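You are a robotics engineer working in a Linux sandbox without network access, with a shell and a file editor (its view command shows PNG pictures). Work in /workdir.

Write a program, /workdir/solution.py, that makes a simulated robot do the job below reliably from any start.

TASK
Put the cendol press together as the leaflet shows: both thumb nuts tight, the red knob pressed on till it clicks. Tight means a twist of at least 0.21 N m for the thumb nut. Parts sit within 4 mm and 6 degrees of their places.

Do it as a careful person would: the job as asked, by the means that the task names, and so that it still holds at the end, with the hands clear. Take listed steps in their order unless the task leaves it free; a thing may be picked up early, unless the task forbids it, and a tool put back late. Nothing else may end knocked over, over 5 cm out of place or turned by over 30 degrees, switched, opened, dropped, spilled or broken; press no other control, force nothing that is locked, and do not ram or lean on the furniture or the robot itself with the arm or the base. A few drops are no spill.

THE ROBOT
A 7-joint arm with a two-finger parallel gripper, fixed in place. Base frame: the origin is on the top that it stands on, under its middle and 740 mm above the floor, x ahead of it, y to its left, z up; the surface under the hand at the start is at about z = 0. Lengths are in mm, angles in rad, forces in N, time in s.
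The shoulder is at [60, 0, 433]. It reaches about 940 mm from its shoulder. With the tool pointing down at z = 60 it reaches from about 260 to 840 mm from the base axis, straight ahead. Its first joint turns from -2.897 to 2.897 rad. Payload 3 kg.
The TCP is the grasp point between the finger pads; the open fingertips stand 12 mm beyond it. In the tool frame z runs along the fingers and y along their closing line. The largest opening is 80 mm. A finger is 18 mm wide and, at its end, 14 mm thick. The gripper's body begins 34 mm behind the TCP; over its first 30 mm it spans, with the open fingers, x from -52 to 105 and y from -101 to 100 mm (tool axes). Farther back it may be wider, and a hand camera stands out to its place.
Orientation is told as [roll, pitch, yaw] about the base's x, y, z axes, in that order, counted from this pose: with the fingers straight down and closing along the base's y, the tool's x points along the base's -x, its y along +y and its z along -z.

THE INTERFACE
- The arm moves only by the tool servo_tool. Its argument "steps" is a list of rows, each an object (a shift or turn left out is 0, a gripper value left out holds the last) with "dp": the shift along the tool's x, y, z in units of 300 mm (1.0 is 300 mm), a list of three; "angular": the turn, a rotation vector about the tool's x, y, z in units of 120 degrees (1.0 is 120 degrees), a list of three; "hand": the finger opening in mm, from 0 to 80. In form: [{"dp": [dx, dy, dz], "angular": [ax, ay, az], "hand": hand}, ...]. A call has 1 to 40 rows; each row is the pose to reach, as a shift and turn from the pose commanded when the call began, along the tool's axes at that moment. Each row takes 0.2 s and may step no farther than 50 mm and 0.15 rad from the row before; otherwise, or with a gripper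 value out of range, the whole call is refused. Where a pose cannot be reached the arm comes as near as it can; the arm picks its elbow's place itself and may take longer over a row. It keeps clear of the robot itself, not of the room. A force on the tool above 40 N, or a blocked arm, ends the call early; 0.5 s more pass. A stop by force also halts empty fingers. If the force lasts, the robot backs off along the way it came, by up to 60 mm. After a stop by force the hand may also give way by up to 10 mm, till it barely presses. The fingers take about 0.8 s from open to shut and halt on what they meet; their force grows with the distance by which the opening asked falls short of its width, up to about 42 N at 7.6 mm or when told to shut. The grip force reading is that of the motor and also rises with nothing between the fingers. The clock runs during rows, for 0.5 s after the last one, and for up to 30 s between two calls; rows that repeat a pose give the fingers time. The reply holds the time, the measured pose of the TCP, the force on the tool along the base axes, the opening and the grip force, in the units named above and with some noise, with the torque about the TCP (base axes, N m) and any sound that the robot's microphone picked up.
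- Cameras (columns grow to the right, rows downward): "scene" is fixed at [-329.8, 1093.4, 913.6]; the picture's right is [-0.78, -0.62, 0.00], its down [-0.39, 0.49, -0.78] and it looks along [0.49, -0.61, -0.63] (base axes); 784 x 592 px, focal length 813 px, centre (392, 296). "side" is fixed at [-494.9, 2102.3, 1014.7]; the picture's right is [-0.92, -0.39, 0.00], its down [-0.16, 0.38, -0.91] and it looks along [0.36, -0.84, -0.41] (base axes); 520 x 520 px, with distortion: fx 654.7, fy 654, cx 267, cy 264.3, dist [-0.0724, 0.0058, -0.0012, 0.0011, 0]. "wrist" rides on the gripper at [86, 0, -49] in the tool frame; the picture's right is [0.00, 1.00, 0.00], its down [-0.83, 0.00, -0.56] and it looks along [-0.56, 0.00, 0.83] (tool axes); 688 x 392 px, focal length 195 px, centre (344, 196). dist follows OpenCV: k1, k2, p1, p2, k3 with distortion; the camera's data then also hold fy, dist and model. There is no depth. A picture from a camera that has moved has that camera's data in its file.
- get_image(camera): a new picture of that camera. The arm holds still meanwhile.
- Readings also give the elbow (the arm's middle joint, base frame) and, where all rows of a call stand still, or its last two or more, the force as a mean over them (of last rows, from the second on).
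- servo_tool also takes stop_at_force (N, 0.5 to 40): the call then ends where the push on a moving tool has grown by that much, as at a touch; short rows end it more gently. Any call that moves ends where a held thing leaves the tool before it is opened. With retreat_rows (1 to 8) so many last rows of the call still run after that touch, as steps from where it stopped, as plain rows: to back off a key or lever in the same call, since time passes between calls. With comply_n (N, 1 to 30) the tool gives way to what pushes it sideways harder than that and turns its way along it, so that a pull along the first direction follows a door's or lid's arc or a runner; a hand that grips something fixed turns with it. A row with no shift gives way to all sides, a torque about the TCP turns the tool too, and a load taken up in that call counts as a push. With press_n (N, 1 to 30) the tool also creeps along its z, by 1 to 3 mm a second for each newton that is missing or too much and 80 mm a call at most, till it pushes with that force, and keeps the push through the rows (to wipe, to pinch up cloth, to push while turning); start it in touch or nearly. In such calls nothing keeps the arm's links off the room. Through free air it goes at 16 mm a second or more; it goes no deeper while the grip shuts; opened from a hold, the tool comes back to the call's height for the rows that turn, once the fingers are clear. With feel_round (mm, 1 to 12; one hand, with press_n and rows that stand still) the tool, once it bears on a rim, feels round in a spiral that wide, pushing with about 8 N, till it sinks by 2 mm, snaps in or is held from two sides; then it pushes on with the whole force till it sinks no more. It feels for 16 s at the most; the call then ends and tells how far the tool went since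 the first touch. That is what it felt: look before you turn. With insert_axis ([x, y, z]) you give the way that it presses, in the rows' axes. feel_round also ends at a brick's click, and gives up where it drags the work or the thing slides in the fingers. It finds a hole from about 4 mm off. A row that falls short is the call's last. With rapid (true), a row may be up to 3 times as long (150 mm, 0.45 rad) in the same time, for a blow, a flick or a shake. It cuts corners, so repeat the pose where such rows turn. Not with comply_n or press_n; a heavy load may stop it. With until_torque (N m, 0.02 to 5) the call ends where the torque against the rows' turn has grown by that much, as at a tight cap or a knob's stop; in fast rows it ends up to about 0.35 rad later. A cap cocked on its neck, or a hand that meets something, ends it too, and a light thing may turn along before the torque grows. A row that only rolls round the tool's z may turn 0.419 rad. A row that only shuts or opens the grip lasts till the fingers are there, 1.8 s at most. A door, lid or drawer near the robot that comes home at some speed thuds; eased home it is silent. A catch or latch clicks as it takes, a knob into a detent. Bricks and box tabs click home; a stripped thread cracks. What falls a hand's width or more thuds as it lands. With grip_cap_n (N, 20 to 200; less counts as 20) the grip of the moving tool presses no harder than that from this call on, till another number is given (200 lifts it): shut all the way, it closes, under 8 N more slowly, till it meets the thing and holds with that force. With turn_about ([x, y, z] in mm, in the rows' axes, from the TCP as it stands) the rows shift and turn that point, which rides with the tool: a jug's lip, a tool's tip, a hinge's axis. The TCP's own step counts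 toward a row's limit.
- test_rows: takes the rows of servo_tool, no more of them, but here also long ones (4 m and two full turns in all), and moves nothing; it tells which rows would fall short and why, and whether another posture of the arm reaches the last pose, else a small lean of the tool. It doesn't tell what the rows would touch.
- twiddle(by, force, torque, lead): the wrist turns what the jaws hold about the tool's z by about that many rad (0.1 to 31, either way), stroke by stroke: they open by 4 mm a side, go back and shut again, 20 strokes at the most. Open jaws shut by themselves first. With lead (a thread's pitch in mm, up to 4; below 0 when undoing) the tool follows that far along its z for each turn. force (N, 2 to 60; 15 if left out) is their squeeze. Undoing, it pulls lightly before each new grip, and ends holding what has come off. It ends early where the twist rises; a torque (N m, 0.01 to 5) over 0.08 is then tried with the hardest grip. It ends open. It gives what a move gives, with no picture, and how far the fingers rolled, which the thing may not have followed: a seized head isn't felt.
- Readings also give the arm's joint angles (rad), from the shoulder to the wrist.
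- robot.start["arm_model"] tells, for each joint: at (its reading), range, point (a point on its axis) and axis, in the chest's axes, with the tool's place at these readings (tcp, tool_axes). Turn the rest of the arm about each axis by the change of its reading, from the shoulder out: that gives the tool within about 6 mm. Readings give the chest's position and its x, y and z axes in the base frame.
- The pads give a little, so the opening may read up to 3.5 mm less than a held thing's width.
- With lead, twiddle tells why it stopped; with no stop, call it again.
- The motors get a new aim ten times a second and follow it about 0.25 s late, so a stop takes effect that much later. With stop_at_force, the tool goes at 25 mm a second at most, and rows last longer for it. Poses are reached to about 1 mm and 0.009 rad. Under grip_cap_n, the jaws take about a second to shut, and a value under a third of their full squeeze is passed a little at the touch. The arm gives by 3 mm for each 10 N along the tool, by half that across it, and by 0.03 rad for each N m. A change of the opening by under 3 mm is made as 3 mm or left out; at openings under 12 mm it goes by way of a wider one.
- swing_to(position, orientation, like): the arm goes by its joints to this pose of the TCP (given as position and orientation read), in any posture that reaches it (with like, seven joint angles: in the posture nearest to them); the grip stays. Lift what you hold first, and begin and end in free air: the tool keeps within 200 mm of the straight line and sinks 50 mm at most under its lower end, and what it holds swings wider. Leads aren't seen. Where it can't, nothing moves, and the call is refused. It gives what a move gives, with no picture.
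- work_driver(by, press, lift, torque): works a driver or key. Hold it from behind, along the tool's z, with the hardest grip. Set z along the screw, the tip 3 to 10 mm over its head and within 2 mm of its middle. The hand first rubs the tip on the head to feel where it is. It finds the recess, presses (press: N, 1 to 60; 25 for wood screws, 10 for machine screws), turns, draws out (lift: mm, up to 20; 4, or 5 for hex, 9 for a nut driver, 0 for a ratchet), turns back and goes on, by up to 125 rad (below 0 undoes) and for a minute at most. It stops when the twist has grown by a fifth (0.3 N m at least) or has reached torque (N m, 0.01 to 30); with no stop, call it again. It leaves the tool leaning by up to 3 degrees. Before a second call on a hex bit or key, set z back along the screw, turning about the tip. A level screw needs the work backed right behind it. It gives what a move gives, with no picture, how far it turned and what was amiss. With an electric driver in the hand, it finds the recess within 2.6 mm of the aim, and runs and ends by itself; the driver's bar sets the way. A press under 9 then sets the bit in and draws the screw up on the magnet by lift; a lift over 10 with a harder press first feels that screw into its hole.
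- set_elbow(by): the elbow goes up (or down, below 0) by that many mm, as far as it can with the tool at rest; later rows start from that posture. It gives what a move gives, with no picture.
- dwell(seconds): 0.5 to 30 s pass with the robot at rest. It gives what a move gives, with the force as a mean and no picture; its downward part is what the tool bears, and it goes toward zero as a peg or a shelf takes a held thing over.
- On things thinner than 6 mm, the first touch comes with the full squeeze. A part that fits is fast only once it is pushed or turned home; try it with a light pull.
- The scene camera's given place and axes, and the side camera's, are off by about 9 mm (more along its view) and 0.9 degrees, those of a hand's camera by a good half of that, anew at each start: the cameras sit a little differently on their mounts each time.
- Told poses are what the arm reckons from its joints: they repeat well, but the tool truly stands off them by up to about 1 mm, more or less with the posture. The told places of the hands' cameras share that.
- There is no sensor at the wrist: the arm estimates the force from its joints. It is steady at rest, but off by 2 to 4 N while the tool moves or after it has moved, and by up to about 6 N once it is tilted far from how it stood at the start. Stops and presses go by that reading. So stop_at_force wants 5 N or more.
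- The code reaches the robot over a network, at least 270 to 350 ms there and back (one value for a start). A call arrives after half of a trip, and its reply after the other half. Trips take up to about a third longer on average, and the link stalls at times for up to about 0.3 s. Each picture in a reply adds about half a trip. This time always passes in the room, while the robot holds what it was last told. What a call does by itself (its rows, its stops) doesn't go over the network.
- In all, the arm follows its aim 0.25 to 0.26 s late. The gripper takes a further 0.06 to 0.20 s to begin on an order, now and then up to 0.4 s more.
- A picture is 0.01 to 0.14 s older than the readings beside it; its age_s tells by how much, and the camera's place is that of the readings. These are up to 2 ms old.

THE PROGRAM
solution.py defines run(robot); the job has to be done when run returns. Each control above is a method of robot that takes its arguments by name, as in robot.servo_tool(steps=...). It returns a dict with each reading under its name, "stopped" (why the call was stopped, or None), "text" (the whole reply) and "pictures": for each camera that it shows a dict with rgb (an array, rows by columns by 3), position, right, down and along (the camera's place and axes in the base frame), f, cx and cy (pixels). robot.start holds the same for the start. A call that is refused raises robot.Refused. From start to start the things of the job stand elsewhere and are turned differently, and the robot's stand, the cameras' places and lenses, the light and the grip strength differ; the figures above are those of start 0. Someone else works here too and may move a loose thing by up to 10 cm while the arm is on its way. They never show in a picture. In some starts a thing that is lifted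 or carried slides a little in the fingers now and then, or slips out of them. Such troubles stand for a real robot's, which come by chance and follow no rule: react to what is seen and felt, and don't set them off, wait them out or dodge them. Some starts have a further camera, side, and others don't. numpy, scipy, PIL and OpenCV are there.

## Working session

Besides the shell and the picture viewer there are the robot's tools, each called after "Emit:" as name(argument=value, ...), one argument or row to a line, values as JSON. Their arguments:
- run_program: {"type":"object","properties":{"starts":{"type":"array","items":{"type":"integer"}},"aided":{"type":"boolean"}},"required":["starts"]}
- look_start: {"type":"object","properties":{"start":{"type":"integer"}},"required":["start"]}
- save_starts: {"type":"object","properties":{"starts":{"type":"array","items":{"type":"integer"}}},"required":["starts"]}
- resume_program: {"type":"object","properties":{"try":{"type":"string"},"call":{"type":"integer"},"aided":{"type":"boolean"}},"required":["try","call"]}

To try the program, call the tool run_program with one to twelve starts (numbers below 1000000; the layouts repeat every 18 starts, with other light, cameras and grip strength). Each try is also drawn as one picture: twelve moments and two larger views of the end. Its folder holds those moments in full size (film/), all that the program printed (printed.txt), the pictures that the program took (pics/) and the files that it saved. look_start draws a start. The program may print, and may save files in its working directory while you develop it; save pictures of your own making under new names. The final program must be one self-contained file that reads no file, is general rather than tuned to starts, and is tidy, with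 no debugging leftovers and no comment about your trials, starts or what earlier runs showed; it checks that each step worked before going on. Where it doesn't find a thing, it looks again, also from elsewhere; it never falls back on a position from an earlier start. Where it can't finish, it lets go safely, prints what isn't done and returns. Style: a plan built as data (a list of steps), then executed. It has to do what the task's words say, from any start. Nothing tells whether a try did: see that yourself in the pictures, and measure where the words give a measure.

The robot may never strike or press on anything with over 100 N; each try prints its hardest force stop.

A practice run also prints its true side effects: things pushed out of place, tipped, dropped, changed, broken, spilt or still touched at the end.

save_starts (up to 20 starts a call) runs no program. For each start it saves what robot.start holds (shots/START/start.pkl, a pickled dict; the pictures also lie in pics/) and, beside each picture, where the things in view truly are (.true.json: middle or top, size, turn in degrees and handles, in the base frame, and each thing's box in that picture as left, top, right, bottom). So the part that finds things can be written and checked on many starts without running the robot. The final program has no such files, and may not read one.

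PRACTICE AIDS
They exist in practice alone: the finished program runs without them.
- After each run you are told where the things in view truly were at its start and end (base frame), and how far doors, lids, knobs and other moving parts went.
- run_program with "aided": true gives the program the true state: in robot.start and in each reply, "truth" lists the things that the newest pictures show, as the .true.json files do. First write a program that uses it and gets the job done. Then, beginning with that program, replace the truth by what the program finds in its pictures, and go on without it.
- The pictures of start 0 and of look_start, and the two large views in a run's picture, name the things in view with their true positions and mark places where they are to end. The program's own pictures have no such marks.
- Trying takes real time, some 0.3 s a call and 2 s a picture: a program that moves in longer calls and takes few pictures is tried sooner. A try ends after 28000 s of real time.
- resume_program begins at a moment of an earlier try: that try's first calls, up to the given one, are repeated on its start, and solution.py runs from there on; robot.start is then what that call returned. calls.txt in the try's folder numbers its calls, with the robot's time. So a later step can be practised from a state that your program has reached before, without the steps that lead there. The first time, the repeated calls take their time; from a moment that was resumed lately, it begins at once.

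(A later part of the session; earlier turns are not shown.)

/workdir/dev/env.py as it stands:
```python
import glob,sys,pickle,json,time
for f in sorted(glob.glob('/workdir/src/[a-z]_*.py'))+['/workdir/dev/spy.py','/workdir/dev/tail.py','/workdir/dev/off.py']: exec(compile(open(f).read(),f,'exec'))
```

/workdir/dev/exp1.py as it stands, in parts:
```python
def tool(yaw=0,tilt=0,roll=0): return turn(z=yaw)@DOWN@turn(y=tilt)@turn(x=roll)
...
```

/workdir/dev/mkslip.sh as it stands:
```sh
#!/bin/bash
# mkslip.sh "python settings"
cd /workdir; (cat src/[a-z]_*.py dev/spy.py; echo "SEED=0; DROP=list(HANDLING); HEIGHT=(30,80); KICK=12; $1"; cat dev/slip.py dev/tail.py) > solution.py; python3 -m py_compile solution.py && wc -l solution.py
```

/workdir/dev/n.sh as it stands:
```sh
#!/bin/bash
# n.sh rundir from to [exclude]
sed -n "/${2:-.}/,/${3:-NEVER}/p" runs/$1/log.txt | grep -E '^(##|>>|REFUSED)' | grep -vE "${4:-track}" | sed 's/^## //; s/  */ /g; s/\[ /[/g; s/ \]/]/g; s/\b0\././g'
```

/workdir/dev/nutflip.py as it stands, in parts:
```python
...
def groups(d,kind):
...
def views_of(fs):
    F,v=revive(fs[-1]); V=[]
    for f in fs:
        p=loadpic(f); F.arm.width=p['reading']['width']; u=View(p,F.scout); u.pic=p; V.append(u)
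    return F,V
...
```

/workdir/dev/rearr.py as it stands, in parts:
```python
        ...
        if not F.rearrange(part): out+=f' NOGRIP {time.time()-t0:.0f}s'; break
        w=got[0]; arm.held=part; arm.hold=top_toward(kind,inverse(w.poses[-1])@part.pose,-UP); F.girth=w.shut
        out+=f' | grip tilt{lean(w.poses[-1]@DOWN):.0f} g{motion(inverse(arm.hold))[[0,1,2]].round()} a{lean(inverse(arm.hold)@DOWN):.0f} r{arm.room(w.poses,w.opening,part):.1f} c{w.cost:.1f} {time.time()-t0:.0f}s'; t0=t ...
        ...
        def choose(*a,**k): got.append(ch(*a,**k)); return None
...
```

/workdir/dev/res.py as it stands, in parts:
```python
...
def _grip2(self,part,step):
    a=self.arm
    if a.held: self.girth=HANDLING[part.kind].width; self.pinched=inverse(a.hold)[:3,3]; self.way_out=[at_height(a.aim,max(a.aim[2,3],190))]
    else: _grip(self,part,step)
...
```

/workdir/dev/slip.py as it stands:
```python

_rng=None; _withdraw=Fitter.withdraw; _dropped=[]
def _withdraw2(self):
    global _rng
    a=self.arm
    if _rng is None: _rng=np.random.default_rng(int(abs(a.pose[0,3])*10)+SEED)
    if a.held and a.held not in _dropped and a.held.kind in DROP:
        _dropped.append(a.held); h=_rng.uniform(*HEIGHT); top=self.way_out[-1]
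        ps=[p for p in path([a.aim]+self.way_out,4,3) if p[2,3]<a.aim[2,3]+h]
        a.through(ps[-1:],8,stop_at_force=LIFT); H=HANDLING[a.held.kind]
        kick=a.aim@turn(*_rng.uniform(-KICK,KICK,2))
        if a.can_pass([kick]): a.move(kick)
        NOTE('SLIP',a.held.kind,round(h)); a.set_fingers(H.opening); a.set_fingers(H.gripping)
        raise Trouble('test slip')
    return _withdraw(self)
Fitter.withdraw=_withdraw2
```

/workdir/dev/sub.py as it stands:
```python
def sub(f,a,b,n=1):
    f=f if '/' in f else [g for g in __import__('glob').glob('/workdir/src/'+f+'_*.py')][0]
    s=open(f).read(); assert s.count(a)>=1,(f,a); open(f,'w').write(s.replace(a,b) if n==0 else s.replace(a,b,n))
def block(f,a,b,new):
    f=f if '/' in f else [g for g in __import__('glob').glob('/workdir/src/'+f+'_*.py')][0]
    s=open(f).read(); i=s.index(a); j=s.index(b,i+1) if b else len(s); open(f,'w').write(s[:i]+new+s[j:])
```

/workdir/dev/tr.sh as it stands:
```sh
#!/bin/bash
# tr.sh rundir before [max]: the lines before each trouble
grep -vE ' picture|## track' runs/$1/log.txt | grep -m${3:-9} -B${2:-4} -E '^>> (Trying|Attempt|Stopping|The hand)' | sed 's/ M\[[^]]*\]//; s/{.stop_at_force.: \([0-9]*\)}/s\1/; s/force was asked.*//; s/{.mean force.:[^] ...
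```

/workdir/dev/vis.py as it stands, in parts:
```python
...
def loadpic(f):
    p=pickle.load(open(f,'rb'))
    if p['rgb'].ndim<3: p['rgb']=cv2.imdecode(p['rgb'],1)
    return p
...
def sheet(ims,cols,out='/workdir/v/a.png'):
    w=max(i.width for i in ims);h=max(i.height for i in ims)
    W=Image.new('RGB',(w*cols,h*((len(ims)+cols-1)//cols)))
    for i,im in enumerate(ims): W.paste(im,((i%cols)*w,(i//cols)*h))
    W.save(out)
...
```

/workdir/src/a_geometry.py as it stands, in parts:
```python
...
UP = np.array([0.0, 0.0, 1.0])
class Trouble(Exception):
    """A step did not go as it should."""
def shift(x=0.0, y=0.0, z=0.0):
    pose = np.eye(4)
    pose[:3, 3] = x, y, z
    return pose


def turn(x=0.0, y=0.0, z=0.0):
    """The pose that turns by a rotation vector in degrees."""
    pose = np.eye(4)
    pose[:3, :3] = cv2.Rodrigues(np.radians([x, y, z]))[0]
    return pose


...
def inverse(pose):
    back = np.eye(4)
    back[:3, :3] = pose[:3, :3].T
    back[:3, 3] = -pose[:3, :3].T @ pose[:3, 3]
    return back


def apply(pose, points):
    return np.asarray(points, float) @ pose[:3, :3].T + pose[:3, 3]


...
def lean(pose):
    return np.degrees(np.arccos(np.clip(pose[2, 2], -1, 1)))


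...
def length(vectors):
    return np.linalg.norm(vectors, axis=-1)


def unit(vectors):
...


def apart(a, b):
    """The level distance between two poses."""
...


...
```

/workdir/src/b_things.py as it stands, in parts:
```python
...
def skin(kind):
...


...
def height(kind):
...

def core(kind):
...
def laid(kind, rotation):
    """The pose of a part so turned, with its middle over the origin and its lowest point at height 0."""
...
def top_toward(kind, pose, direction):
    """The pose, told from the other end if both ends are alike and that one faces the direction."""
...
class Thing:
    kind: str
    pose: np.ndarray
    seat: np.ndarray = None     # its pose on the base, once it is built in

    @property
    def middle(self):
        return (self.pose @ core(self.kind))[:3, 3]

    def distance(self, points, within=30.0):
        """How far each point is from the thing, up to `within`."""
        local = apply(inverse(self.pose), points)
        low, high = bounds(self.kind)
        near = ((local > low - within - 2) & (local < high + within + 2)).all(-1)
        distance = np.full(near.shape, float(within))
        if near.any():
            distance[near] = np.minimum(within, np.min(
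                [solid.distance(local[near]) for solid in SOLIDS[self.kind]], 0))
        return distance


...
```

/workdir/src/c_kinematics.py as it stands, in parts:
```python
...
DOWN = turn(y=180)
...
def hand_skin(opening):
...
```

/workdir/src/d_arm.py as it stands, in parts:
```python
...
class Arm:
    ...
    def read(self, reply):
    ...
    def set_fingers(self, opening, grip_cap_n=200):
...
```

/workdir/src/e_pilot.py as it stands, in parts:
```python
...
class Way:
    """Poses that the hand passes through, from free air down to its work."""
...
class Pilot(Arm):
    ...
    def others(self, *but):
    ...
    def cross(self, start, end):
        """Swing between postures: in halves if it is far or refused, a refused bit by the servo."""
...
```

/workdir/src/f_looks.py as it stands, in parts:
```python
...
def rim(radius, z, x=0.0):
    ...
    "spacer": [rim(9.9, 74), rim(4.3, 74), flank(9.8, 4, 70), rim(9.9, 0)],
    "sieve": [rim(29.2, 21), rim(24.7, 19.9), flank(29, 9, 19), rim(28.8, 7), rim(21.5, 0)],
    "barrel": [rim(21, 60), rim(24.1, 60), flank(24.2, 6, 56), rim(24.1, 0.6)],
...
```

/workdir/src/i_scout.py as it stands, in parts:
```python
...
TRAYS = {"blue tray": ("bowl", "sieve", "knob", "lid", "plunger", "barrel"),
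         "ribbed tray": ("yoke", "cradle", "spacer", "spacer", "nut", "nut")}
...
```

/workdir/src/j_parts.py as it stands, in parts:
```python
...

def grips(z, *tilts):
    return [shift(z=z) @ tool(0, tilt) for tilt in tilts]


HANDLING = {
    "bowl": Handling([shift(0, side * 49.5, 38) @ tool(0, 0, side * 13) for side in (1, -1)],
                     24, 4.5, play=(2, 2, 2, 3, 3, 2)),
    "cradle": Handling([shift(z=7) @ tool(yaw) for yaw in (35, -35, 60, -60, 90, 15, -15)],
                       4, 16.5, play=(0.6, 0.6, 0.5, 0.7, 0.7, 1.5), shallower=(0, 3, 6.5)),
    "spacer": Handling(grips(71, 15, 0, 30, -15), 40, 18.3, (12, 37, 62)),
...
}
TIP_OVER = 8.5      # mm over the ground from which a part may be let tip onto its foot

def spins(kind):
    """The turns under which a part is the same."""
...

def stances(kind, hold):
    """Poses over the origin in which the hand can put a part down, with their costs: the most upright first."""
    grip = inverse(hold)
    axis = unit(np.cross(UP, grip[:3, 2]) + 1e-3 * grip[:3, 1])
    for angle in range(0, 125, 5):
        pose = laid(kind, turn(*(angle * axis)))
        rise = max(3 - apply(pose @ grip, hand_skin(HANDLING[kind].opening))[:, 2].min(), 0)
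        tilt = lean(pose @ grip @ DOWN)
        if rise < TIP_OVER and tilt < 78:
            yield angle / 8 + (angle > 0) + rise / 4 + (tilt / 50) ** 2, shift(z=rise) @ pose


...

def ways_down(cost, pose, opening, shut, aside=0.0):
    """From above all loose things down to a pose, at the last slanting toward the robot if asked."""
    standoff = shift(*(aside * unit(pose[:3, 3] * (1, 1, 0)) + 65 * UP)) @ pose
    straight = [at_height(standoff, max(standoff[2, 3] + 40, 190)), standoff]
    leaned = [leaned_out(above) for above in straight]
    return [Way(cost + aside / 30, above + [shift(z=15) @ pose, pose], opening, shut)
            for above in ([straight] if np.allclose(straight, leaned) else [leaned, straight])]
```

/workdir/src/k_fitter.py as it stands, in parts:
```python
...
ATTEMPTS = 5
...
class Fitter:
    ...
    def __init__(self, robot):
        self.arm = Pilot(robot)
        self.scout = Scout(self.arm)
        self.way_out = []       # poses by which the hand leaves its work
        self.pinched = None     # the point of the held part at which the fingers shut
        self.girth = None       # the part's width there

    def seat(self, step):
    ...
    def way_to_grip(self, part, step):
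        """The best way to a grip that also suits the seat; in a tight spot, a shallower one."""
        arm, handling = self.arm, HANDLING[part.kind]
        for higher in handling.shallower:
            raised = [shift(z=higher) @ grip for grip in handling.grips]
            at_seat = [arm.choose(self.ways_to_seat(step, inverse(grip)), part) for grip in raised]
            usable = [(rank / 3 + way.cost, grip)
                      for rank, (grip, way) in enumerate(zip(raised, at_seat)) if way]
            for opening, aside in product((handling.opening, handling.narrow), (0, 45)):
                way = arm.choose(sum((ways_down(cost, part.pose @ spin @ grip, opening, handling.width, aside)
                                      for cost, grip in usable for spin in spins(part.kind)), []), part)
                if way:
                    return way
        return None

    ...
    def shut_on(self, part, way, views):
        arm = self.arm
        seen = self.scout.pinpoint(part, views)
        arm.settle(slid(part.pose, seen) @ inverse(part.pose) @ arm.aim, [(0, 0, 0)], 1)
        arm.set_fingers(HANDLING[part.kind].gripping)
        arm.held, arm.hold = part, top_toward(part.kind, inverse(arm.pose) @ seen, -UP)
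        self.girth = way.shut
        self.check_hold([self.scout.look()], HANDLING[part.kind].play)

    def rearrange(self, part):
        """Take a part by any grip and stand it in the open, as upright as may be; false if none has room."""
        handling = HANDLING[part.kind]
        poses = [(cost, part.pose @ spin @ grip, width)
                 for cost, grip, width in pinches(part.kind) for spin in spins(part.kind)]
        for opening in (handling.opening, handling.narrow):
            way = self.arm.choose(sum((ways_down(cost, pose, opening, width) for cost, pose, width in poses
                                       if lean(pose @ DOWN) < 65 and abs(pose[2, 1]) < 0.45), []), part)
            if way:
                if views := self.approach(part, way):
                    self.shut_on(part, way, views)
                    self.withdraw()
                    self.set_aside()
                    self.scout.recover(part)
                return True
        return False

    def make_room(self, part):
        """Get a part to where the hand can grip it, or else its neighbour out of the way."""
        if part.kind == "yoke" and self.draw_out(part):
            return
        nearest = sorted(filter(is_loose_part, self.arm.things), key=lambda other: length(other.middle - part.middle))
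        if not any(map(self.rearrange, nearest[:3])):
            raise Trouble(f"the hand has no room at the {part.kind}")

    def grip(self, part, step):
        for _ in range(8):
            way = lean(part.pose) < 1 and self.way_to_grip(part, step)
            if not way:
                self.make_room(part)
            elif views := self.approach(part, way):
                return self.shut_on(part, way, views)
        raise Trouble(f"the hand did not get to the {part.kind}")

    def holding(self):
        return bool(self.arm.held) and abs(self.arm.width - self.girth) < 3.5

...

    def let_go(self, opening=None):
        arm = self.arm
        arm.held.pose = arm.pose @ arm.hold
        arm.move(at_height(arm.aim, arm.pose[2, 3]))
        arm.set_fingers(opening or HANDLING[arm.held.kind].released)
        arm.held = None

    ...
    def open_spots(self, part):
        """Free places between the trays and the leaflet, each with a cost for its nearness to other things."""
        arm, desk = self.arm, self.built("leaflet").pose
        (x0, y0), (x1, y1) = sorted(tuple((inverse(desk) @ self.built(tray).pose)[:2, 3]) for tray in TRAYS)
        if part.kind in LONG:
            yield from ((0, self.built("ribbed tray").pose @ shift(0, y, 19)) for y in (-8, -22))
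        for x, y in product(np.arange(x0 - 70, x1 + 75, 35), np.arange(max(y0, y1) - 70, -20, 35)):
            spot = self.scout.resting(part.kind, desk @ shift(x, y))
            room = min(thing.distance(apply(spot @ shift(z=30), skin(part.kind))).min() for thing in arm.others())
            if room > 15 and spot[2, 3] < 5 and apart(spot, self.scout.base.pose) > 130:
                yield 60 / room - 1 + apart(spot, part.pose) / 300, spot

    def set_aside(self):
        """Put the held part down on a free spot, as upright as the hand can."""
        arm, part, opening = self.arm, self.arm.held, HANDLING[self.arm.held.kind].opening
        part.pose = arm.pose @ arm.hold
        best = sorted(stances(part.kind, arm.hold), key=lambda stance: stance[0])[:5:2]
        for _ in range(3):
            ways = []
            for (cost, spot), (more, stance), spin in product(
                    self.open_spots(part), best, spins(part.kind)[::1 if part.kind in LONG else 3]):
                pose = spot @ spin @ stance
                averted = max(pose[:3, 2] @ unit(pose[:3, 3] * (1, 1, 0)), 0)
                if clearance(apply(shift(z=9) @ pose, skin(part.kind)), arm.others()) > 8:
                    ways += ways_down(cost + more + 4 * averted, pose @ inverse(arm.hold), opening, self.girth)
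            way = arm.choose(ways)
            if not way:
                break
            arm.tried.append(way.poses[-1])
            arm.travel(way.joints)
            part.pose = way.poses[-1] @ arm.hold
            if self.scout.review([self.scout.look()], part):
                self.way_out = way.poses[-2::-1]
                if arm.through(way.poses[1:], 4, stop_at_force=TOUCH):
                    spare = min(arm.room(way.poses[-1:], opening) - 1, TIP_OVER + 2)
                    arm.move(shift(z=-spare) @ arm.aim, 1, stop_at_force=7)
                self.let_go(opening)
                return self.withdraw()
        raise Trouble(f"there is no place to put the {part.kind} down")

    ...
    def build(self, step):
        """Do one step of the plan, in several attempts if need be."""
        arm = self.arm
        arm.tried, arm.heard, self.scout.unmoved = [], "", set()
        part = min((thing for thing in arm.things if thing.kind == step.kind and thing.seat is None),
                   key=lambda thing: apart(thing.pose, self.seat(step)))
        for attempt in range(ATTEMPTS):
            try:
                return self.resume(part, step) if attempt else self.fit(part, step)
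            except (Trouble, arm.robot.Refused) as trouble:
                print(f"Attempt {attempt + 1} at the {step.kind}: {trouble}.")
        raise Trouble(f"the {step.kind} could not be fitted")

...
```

View /workdir/v/a.png

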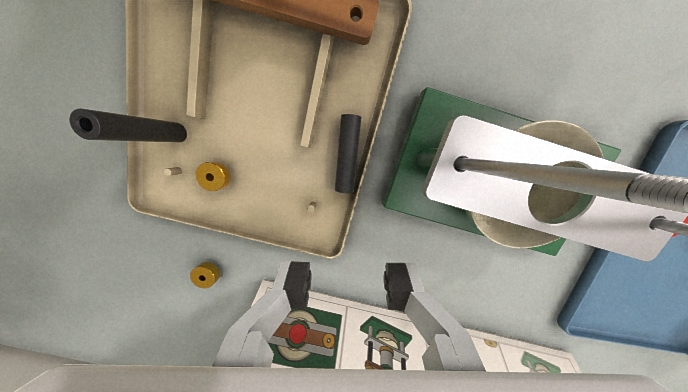

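```bash
cd /workdir && cat > /tmp/e.py <<'EOF'
exec(open('/workdir/dev/sub.py').read())
sub('f','rim(24.7, 19.9)','rim(25, 20)')
block('j','''    @property
    def inside(self):''','''def grips(''','''    @property
    def gripping(self):
        """What the fingers are told: they spread to hold a part by a hole."""
        return self.width + 14 if self.opening < self.width else 0

    @property
    def released(self):
        return self.spread(12)

    def spread(self, most, width=None):
        """The opening round the part where it has some width, with at most so much to spare."""
        return min(round((width or self.width) + min(self.opening - self.width, most)), 80)


''')
block('j','''def stances(''','''def ways_down(''','''def stances(kind, hold, opening):
    """Poses over the origin in which the hand can put a part down, each with its cost."""
    grip = inverse(hold)
    axis = unit(np.cross(UP, grip[:3, 2]) + 1e-3 * grip[:3, 1])
    for angle in range(0, 125, 5):
        pose = laid(kind, turn(*(angle * axis)))
        hand = pose @ grip
        rise, tilt = max(3 - apply(hand, hand_skin(opening))[:, 2].min(), 0), lean(hand @ DOWN)
        if rise < TIP_OVER and tilt < 78:
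            cost = angle / 8 + (angle > 0) + rise / 4 + (tilt / 50) ** 2 + 10 * abs(hand[2, 1])
            yield cost, shift(z=rise) @ pose


@lru_cache(maxsize=None)
def pinches(kind):
    """Every grip by which a part can be lifted, with the cost of putting it down so and its width."""
    handling = HANDLING[kind]
    across = handling.grips + [grip for z in handling.belts for grip in grips(z, *range(0, 360, 10))]
    by_ends = [core(kind) @ turn(x=side) @ tool() for side in (-90, 90) if handling.belts]
    found = []
    for width, centred in ((handling.width, across), (height(kind), by_ends)):
        opening = handling.spread(WIDE, width)
        for grip, back, aside in product(centred, (0, 5, 9), (0, -6, 6)):
            hold = inverse(grip @ shift(aside, 0, -back))
            costs = [cost for cost, _ in stances(kind, top_toward(kind, hold, -UP), opening)]
            if costs and Thing(kind, hold).distance(hand_skin(opening)).min() > 1:
                found.append((min(costs) + back / 7 + abs(aside) / 10, inverse(hold), width))
    return found


''')
sub('j','''TIP_OVER = 8.5 ''','''WIDE, NARROW = 30, 8    # mm that the open fingers have to spare round a part
TIP_OVER = 8.5 ''')
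sub('k','''        self.girth = None       # the part's width there
''','''        self.taken = None       # the way by which the hand came to that part
        self.wanted = None      # the part that the present step is about
        self.cleared = set()    # parts that were moved out of its way
''')
sub('k','product((handling.opening, handling.narrow), (0, 45))','product(map(handling.spread, (WIDE, NARROW)), (0, 45))')
sub('k','self.girth = way.shut','self.taken = way')
block('k','''        handling = HANDLING[part.kind]
        poses = [(cost, part.pose @ spin @ grip, width)''','''            if way:
                if views :=''','''        spread = HANDLING[part.kind].spread
        poses = [(cost, part.pose @ spin @ grip, width)
                 for cost, grip, width in pinches(part.kind) for spin in spins(part.kind)]
        for spare in (WIDE, NARROW):
            way = self.arm.choose([way for cost, pose, width in poses
                                   if lean(pose @ DOWN) < 65 and abs(pose[2, 1]) < 0.45
                                   for way in ways_down(cost, pose, spread(spare, width), width)], part)
''')
block('k','''        nearest = sorted(''','''    def grip(self''','''        if self.rearrange(part):
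            return
        for other in sorted(filter(is_loose_part, self.arm.others(part, *self.cleared)),
                            key=lambda other: length(other.middle - part.middle)):
            if length(other.middle - part.middle) < 60 + height(other.kind) and self.rearrange(other):
                return self.cleared.add(other)
        raise Trouble(f"the hand has no room at the {part.kind}")

''')
sub('k','abs(self.arm.width - self.girth)','abs(self.arm.width - self.taken.shut)')
sub('k','''    def let_go(self, opening=None):''','''    def let_go(self, spare=12):''')
sub('k','''arm.set_fingers(opening or HANDLING[arm.held.kind].released)''','''arm.set_fingers(HANDLING[arm.held.kind].spread(spare, self.taken.shut))''')
sub('k','''        arm, part, opening = self.arm, self.arm.held, HANDLING[self.arm.held.kind].opening
''','''        arm, part, width = self.arm, self.arm.held, self.taken.shut
        opening = HANDLING[part.kind].spread(WIDE, width)
''')
sub('k','stances(part.kind, arm.hold)','stances(part.kind, arm.hold, opening)')
sub('k','opening, self.girth)','opening, width)')
sub('k','self.let_go(opening)','self.let_go(WIDE)')
block('k','''            room = min(thing.distance(apply(spot @ shift(z=30)''','''    def set_aside''','''            room = min(thing.distance(apply(spot, skin(part.kind)), 110).min()
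                       for thing in arm.others() if thing.kind not in TRAYS)
            if room > 15 and spot[2, 3] < 5 and all(
                    apart(spot, thing.pose) > 150 for thing in (self.scout.base, self.wanted) if thing is not part):
                yield 100 / room + apart(spot, part.pose) / 400, spot

''')
block('k','''        arm.tried, arm.heard, self.scout.unmoved = [], "", set()''','''        for attempt in range(ATTEMPTS)''','''        arm.tried, arm.heard, self.scout.unmoved, self.cleared = [], "", set(), set()
        spare = [thing for thing in arm.things if thing.kind == step.kind and thing.seat is None]
        self.wanted = part = min(spare, key=lambda thing: apart(thing.pose, self.seat(step)))
''')
sub('/workdir/dev/res.py','self.girth=HANDLING[part.kind].width','self.taken=Way(0,[],0,HANDLING[part.kind].width)')
sub('/workdir/dev/rearr.py','F.girth=w.shut','F.taken=w; F.wanted=part')
sub('/workdir/dev/slip.py','a.set_fingers(H.opening)','a.set_fingers(H.spread(WIDE,self.taken.shut))')
sub('/workdir/dev/slip.py','if a.held and a.held not in _dropped','if a.held and a.held is self.wanted and a.held not in _dropped')
EOF
python3 /tmp/e.py; grep -n 'inside\|narrow\|girth' src/*.py; dev/mkslip.sh "SEED=0"
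```

```text
src/h_eyes.py:179:        girth = size + 3 if period == 1 else np.inf
src/h_eyes.py:189:                right, shown = np.sum([view.tint(colour, laid_out(points, grid[alive], view, girth))
2108 solution.py
```

Emit:
run_program(
  starts=[17,1,2],
  aided=true,
)

```text
start 17: the program ran to its end; ended at 797 s after 329 calls; force stops 0; side effects: none; picture: runs/054_start17/film.png
truly, at the start (base frame, mm): press base middle [383.0, -16.0, 89.0], turned -136.0 degrees; enamel bowl middle [604.0, 86.0, 24.0], turned -130.0 degrees; spacer middle [330.0, -176.0, 41.0], turned -13.0 degrees; spacer middle [178.0, -274.0, 41.0], turned -74.0 degrees; cradle plate middle [193.0, -179.0, 23.0], turned -135.0 degrees; yoke bar middle [141.0, -127.0, 25.0], turned -135.0 degrees; sieve cup middle [594.0, 282.0, 15.0], turned -130.0 degrees; barrel middle [715.0, 178.0, 34.0], turned -130.0 degrees; plunger middle [655.0, 230.0, 78.0], turned -130.0 degrees; barrel lid middle [566.0, 190.0, 12.0], turned -43.0 degrees; thumb nut middle [266.0, -214.0, 12.0], turned 167.0 degrees; thumb nut middle [242.0, -267.0, 12.0], turned -135.0 degrees; palm knob middle [498.0, 106.0, 20.0], turned -124.0 degrees; cendol press leaflet middle [582.0, -221.0, 133.0], turned -135.0 degrees; draining tray middle [598.0, 171.0, 7.0], turned -130.0 degrees
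truly, at the end (base frame, mm): press base middle [383.0, -16.0, 89.0], turned -136.0 degrees; enamel bowl middle [384.0, -17.0, 38.0], turned -138.0 degrees; spacer middle [337.0, -232.0, 13.0], turned 135.0 degrees; spacer middle [178.0, -274.0, 41.0], turned -74.0 degrees; cradle plate middle [383.0, -16.0, 74.0], turned -137.0 degrees; yoke bar middle [141.0, -127.0, 25.0], turned -135.0 degrees; sieve cup middle [594.0, 282.0, 15.0], turned -130.0 degrees; barrel middle [715.0, 178.0, 34.0], turned -130.0 degrees; plunger middle [655.0, 230.0, 78.0], turned -130.0 degrees; barrel lid middle [566.0, 190.0, 12.0], turned -43.0 degrees; thumb nut middle [300.0, -375.0, 8.0], turned -178.0 degrees; thumb nut middle [242.0, -267.0, 12.0], turned -135.0 degrees; palm knob middle [498.0, 106.0, 20.0], turned -124.0 degrees; ribbed tray middle [209.0, -194.0, 10.0], turned -135.0 degrees; cendol press leaflet middle [582.0, -221.0, 133.0], turned -135.0 degrees
Attempt 2 at the spacer: the hand has no room at the spacer.
Attempt 3 at the spacer: the hand has no room at the spacer.
Attempt 4 at the spacer: the hand has no room at the spacer.
Attempt 5 at the spacer: the hand has no room at the spacer.
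Stopping: the spacer could not be fitted. Not fitted: spacer, spacer, sieve, barrel, plunger, lid, yoke, nut, nut, knob.

start 1: the program ran to its end; ended at 333 s after 154 calls; force stops 0; side effects: none; picture: runs/054_start1/film.png
truly, at the start (base frame, mm): press base middle [319.0, 336.0, 89.0], turned -168.0 degrees; enamel bowl middle [360.0, 526.0, 24.0], turned -88.0 degrees; spacer middle [230.0, 199.0, 37.0], turned -31.0 degrees; spacer middle [368.0, -19.0, 41.0], turned -91.0 degrees; cradle plate middle [272.0, 58.0, 23.0], turned -91.0 degrees; yoke bar middle [199.0, 59.0, 25.0], turned -91.0 degrees; sieve cup middle [220.0, 662.0, 15.0], turned -88.0 degrees; barrel middle [380.0, 669.0, 34.0], turned -88.0 degrees; plunger middle [300.0, 666.0, 78.0], turned -88.0 degrees; barrel lid middle [223.0, 580.0, 12.0], turned -88.0 degrees; thumb nut middle [349.0, 156.0, 12.0], turned -20.0 degrees; thumb nut middle [369.0, 28.0, 12.0], turned -91.0 degrees; palm knob middle [267.0, 489.0, 20.0], turned -112.0 degrees
truly, at the end (base frame, mm): press base middle [319.0, 336.0, 89.0], turned -168.0 degrees; enamel bowl middle [320.0, 337.0, 38.0], turned -75.0 degrees; spacer middle [230.0, 199.0, 37.0], turned -31.0 degrees; spacer middle [368.0, -19.0, 41.0], turned -91.0 degrees; cradle plate middle [195.0, 60.0, 35.0], turned -103.0 degrees; yoke bar middle [192.0, 62.0, 25.0], turned -103.0 degrees; sieve cup middle [220.0, 662.0, 15.0], turned -88.0 degrees; barrel middle [380.0, 669.0, 34.0], turned -88.0 degrees; plunger middle [300.0, 666.0, 78.0], turned -88.0 degrees; barrel lid middle [223.0, 580.0, 12.0], turned -88.0 degrees; thumb nut middle [349.0, 156.0, 12.0], turned -20.0 degrees; thumb nut middle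 [369.0, 28.0, 12.0], turned -91.0 degrees; palm knob middle [267.0, 489.0, 20.0], turned -112.0 degrees; ribbed tray middle [294.0, 58.0, 10.0], turned -91.0 degrees; cendol press leaflet middle [563.0, 406.0, 133.0], turned -92.0 degrees
Attempt 2 at the cradle: the hand has no room at the cradle.
Attempt 3 at the cradle: the hand has no room at the cradle.
Attempt 4 at the cradle: the hand has no room at the cradle.
Attempt 5 at the cradle: the hand has no room at the cradle.
Stopping: the cradle could not be fitted. Not fitted: cradle, spacer, spacer, sieve, barrel, plunger, lid, yoke, nut, nut, knob.

start 2: the program ran to its end; ended at 3293 s after 1466 calls; force stops 0; side effects: none; picture: runs/054_start2/film.png
truly, at the start (base frame, mm): press base middle [329.0, -115.0, 89.0], turned -76.0 degrees; enamel bowl middle [528.0, 10.0, 24.0], turned -39.0 degrees; spacer middle [246.0, -271.0, 41.0], turned -137.0 degrees; spacer middle [137.0, -374.0, 41.0], turned -137.0 degrees; cradle plate middle [125.0, -252.0, 23.0], turned -137.0 degrees; yoke bar middle [75.0, -199.0, 25.0], turned -137.0 degrees; sieve cup middle [523.0, 215.0, 15.0], turned -138.0 degrees; barrel middle [631.0, 97.0, 34.0], turned -138.0 degrees; plunger middle [577.0, 156.0, 78.0], turned -138.0 degrees; barrel lid middle [463.0, 160.0, 12.0], turned -138.0 degrees; thumb nut middle [212.0, -303.0, 12.0], turned -137.0 degrees; thumb nut middle [172.0, -342.0, 12.0], turned -137.0 degrees; palm knob middle [402.0, 105.0, 20.0], turned -138.0 degrees; draining tray middle [513.0, 104.0, 7.0], turned -138.0 degrees; cendol press leaflet middle [462.0, -313.0, 133.0], turned -133.0 degrees
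truly, at the end (base frame, mm): press base middle [329.0, -115.0, 89.0], turned -76.0 degrees; enamel bowl middle [330.0, -116.0, 38.0], turned -29.0 degrees; spacer middle [349.0, -188.0, 115.0], turned -107.0 degrees; spacer middle [311.0, -41.0, 115.0], turned -6.0 degrees; cradle plate middle [330.0, -114.0, 74.0], turned 104.0 degrees; yoke bar middle [330.0, -114.0, 158.0], turned -76.0 degrees; sieve cup middle [331.0, -114.0, 82.0], turned -12.0 degrees; barrel middle [331.0, -114.0, 112.0], turned 170.0 degrees; plunger middle [331.0, -114.0, 156.0], turned 120.0 degrees; barrel lid middle [331.0, -114.0, 144.0], turned 141.0 degrees; thumb nut middle [348.0, -188.0, 172.0], turned -162.0 degrees; thumb nut middle [311.0, -41.0, 172.0], turned 129.0 degrees; palm knob middle [331.0, -114.0, 238.0], turned 134.0 degrees; cendol press leaflet middle [462.0, -313.0, 133.0], turned -133.0 degrees; ribbed tray middle [141.0, -268.0, 10.0], turned -137.0 degrees; draining tray middle [513.0, 104.0, 7.0], turned -138.0 degrees
Attempt 2 at the yoke: the arm was stopped on its way.
Attempt 3 at the yoke: the hand has no room at the yoke.
The press is assembled.
```

```bash
cd /workdir; cat > dev/c.sh <<'EOF'
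#!/bin/bash
sed 's/np.float64//; s/\.0\b//g; s/likeliest/L/; s/pinpoint/pp/; s/(0, 0, 0)/o/; s/\. / /g; s/\.\]/]/g' | cut -c1-${1:-110}
EOF
chmod +x dev/c.sh; dev/n.sh 054_start1 'STEP cradle' 'Attempt 3' 'track|gauge|pinpoint' | dev/c.sh; dev/n.sh 054_start2 'STEP yoke' 'in place' 'track|gauge|pinpoint' | dev/c.sh; W=170 dev/tr.sh 054_start2 5 20 | grep -B5 'Attempt 2 at the yoke' | sed 's/ q\[[^]]*\]//' | dev/c.sh 150; cat > /tmp/t.py <<'EOF'
exec(open('/workdir/dev/nutflip.py').read())
ims=[]
for d,k in (('054_start17','spacer'),('054_start1','cradle')):
    g=groups('/workdir/runs/'+d,k); F,V=views_of(g[-1][0]); ims.append(Image.fromarray(V[1].pic['rgb']).crop((144,0,544,330)))
sheet(ims,2)
EOF
python3 /tmp/t.py
```

```text
STEP cradle 0 cpu 27
SLIP cradle 68
>> Attempt 1 at the cradle: test slip.
MOVED cradle [272 58 23] [195 60 35] tilt 0
MOVED yoke [199 59 25] [192 62 25] tilt 0
L cradle [((.84), 0, [196, 60, 36])]
L cradle [((.84), 0, [196, 60, 35])]
>> Attempt 2 at the cradle: the hand has no room at the cradle.
L cradle [((.92), 0, [196, 60, 35])]
L cradle [((.87), 0, [196, 60, 35])]
>> Attempt 3 at the cradle: the hand has no room at the cradle.
STEP yoke 0 cpu 224
SLIP yoke 40
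>> Attempt 1 at the yoke: test slip.
MOVED yoke [75 -199 25] [77 -196 25] tilt 0
L yoke [((.79), 5, [76, -197, 25])]
L yoke [((.75), 2, [76, -197, 25])]
>> Attempt 2 at the yoke: the arm was stopped on its way.
MOVED yoke [374 -93 229] [418 -138 54] tilt 148
MOVED barrel [330 -116 112] [331 -113 112] tilt 0
MOVED lid [330 -116 144] [331 -113 144] tilt 0
L yoke [((.05), 8, [343, -122, 232])]
L yoke [((.79), 31, [419, -139, 54])]
L yoke [((.81), 32, [419, -139, 54])]
MOVED yoke [126 -251 186] [126 -253 25] tilt 180
L yoke [((.51), 42, [126, -253, 25])]
L yoke [((.43), 44, [126, -253, 25])]
>> Attempt 3 at the yoke: the hand has no room at the yoke.
L yoke [((.52), 42, [126, -254, 25])]
L yoke [((.77), 0, [126, -253, 25])]
gate yoke plunger o -5.4 [1.7 1 .8]
gate yoke post o -5.4 [.8 1.5 .4]
MOVED yoke [330 -115 178] [330 -114 158] tilt 180
inspect yoke 193 .82 [.34 -.49 .6] .4 err [ -.7 .6 -]
>> The yoke is in place.
gauge yoke 75 .28 13 [2.77 -.87 -6.09 .87 6.97 -1.51] err [5 2 73.9 -4.3]
792 t1663 swing p[340,-152,280.7] o[.01,.229,-1.36] F[,-.8,-.1] w27.6/31.9 
793 t1664.5 servo3 p[340.2,-152.8,250.3] o[.009,.227,-1.358] F[1.3,.7,1.7] w27.5/31.3 
794 t1666.2 servo4 p[378.8,-118.8,260.9] o[.009,.227,-1.358] F[.1,-.8,-.3] w27.5/31.4 
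796 t1668.9 servo5 p[316,-144.9,255.8] o[.012,.227,-1.361] F[1.8,.9,-.2] w0/24.6 stopped in row 5: the held thing left the tool; the 
>> Attempt 2 at the yoke: the arm was stopped on its way.Traceback (most recent call last):
  File "/tmp/t.py", line 4, in <module>
    g=groups('/workdir/runs/'+d,k); F,V=views_of(g[-1][0]); ims.append(Image.fromarray(V[1].pic['rgb']).crop((144,0,544,330)))
                                                 ~^^^^
IndexError: list index out of range
```

View /workdir/v/a.png

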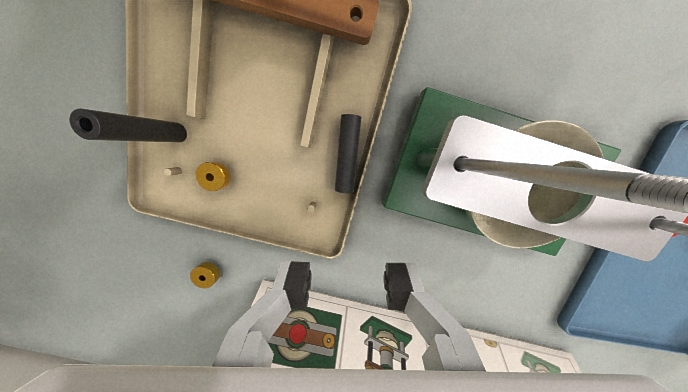

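```bash
cd /workdir && cat > /tmp/t.py <<'EOF'
exec(open('/workdir/dev/vis.py').read())
ims=[]
for d,k in (('054_start17','spacer'),('054_start1','cradle')):
    fs=sorted(glob.glob(f'/workdir/runs/{d}/*{k}_tour.pkl')); ims.append(Image.fromarray(loadpic(fs[-4])['rgb']).crop((144,0,544,330)))
fs=sorted(glob.glob('/workdir/runs/054_start2/7[89]?_yoke*.pkl')); print(fs)
for f in fs:
    if 'shut_on' in f or '_fit' in f: ims.append(Image.fromarray(loadpic(f)['rgb']).crop((144,62,544,392)))
sheet(ims,2)
EOF
python3 /tmp/t.py;  W=170 dev/tr.sh 054_start2 18 20 | grep -B18 'Attempt 2 at the yoke' | head -13| sed 's/ q\[[^]]*\]//' | dev/c.sh 150; dev/n.sh 054_start17 'STEP spacer' 'Attempt 3' 'track|gauge|pinpoint' | dev/c.sh; sed -n '/STEP spacer/,/Attempt 3/p' runs/054_start17/log.txt | grep -E 'picture|likeliest' | awk '{printf "%s ", ($2=="picture"?substr($3,8,2):"L")}'
```

```text
['/workdir/runs/054_start2/780_yoke_approach.pkl', '/workdir/runs/054_start2/782_yoke_approach.pkl', '/workdir/runs/054_start2/785_yoke_approach.pkl', '/workdir/runs/054_start2/787_yoke_shut_on.pkl', '/workdir/runs/054_start2/791_yoke_fit.pkl', '/workdir/runs/054_start2/795_yoke_side_views.pkl']
777 t1636.4 swing p[48.4,-221.5,189.9] o[-.216,.527,-2.505] F[1.9,-1,.4] w40/.1 
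778 t1637.7 servo1 p[48.5,-221.6,189.8] o[-.215,.527,-2.503] F[2,-1,.3] w50/ }
779 t1638.8 servo1 p[48.5,-221.6,189.9] o[-.215,.527,-2.503] F[1.9,-.9,.3] w50/.1 }
781 t1641.9 servo7 p[48.6,-221.3,96.8] o[-.078,.42,-2.438] F[1.1,-.6,.9] w50/.2 
pp yoke 332 .77 [.02 -.23 .36 -  .05] err [-.4 -1 .4 ]
783 t1645.8 servo11 s10 p[49.2,-221.7,46.9] o[-.002,.347,-2.408] F[.4,.4,.7] w50/.2 
784 t1647.7 servo5 s9 p[49.1,-221.4,31.9] o[-.002,.349,-2.41] F[1.4,.1,.7] w50/.1 
pp yoke 428 .71 [-.02 .32 .13 -  .01] err [-.6 -.7 .1 ]
786 t1650 servo1 p[49.2,-221.5,31.9] o[-.002,.349,-2.409] F[1.7,.1,1] w27.5/32.2 }
gauge yoke 89 .81 1.1 [.1 -.13 .19 .26 .09 -.23] err [-.7 -.4  .3]
788 t1652.2 servo2 s22 p[49.2,-222,46.8] o[-.002,.347,-2.409] F[2.5,-.1,-1.2] w27.5/32 
789 t1655.2 servo7 s22 p[49,-221.2,96.7] o[-.084,.421,-2.436] F[1,1,-1.2] w27.5/31.9 
790 t1659.8 servo12 s22 p[49,-221.2,189.8] o[-.217,.529,-2.501] F[1.3,2,-2.8] w27.6/31.6 
STEP spacer -76 cpu 48
SLIP spacer 79
>> Attempt 1 at the spacer: test slip.
MOVED spacer [330 -176 41] [337 -232 13] tilt 90
L spacer [((.7), 92, [337, -231, 12])]
L spacer [((.82), 90, [337, -231, 12])]
MOVED nut [242 -267 12] [299 -375 176] tilt 0
MOVED nut [242 -267 12] [300 -375 8] tilt 0
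L nut [((.82), 0, [300, -374, 7])]
L nut [((.83), 0, [300, -374, 7])]
>> Attempt 2 at the spacer: the hand has no room at the spacer.
L spacer [((.79), 90, [337, -231, 12])]
L spacer [((.81), 90, [337, -231, 13])]
>> Attempt 3 at the spacer: the hand has no room at the spacer.
ap ap ap sh to to to L to to L ap ap ap sh se to to to L to to L to to to L to to L 
```

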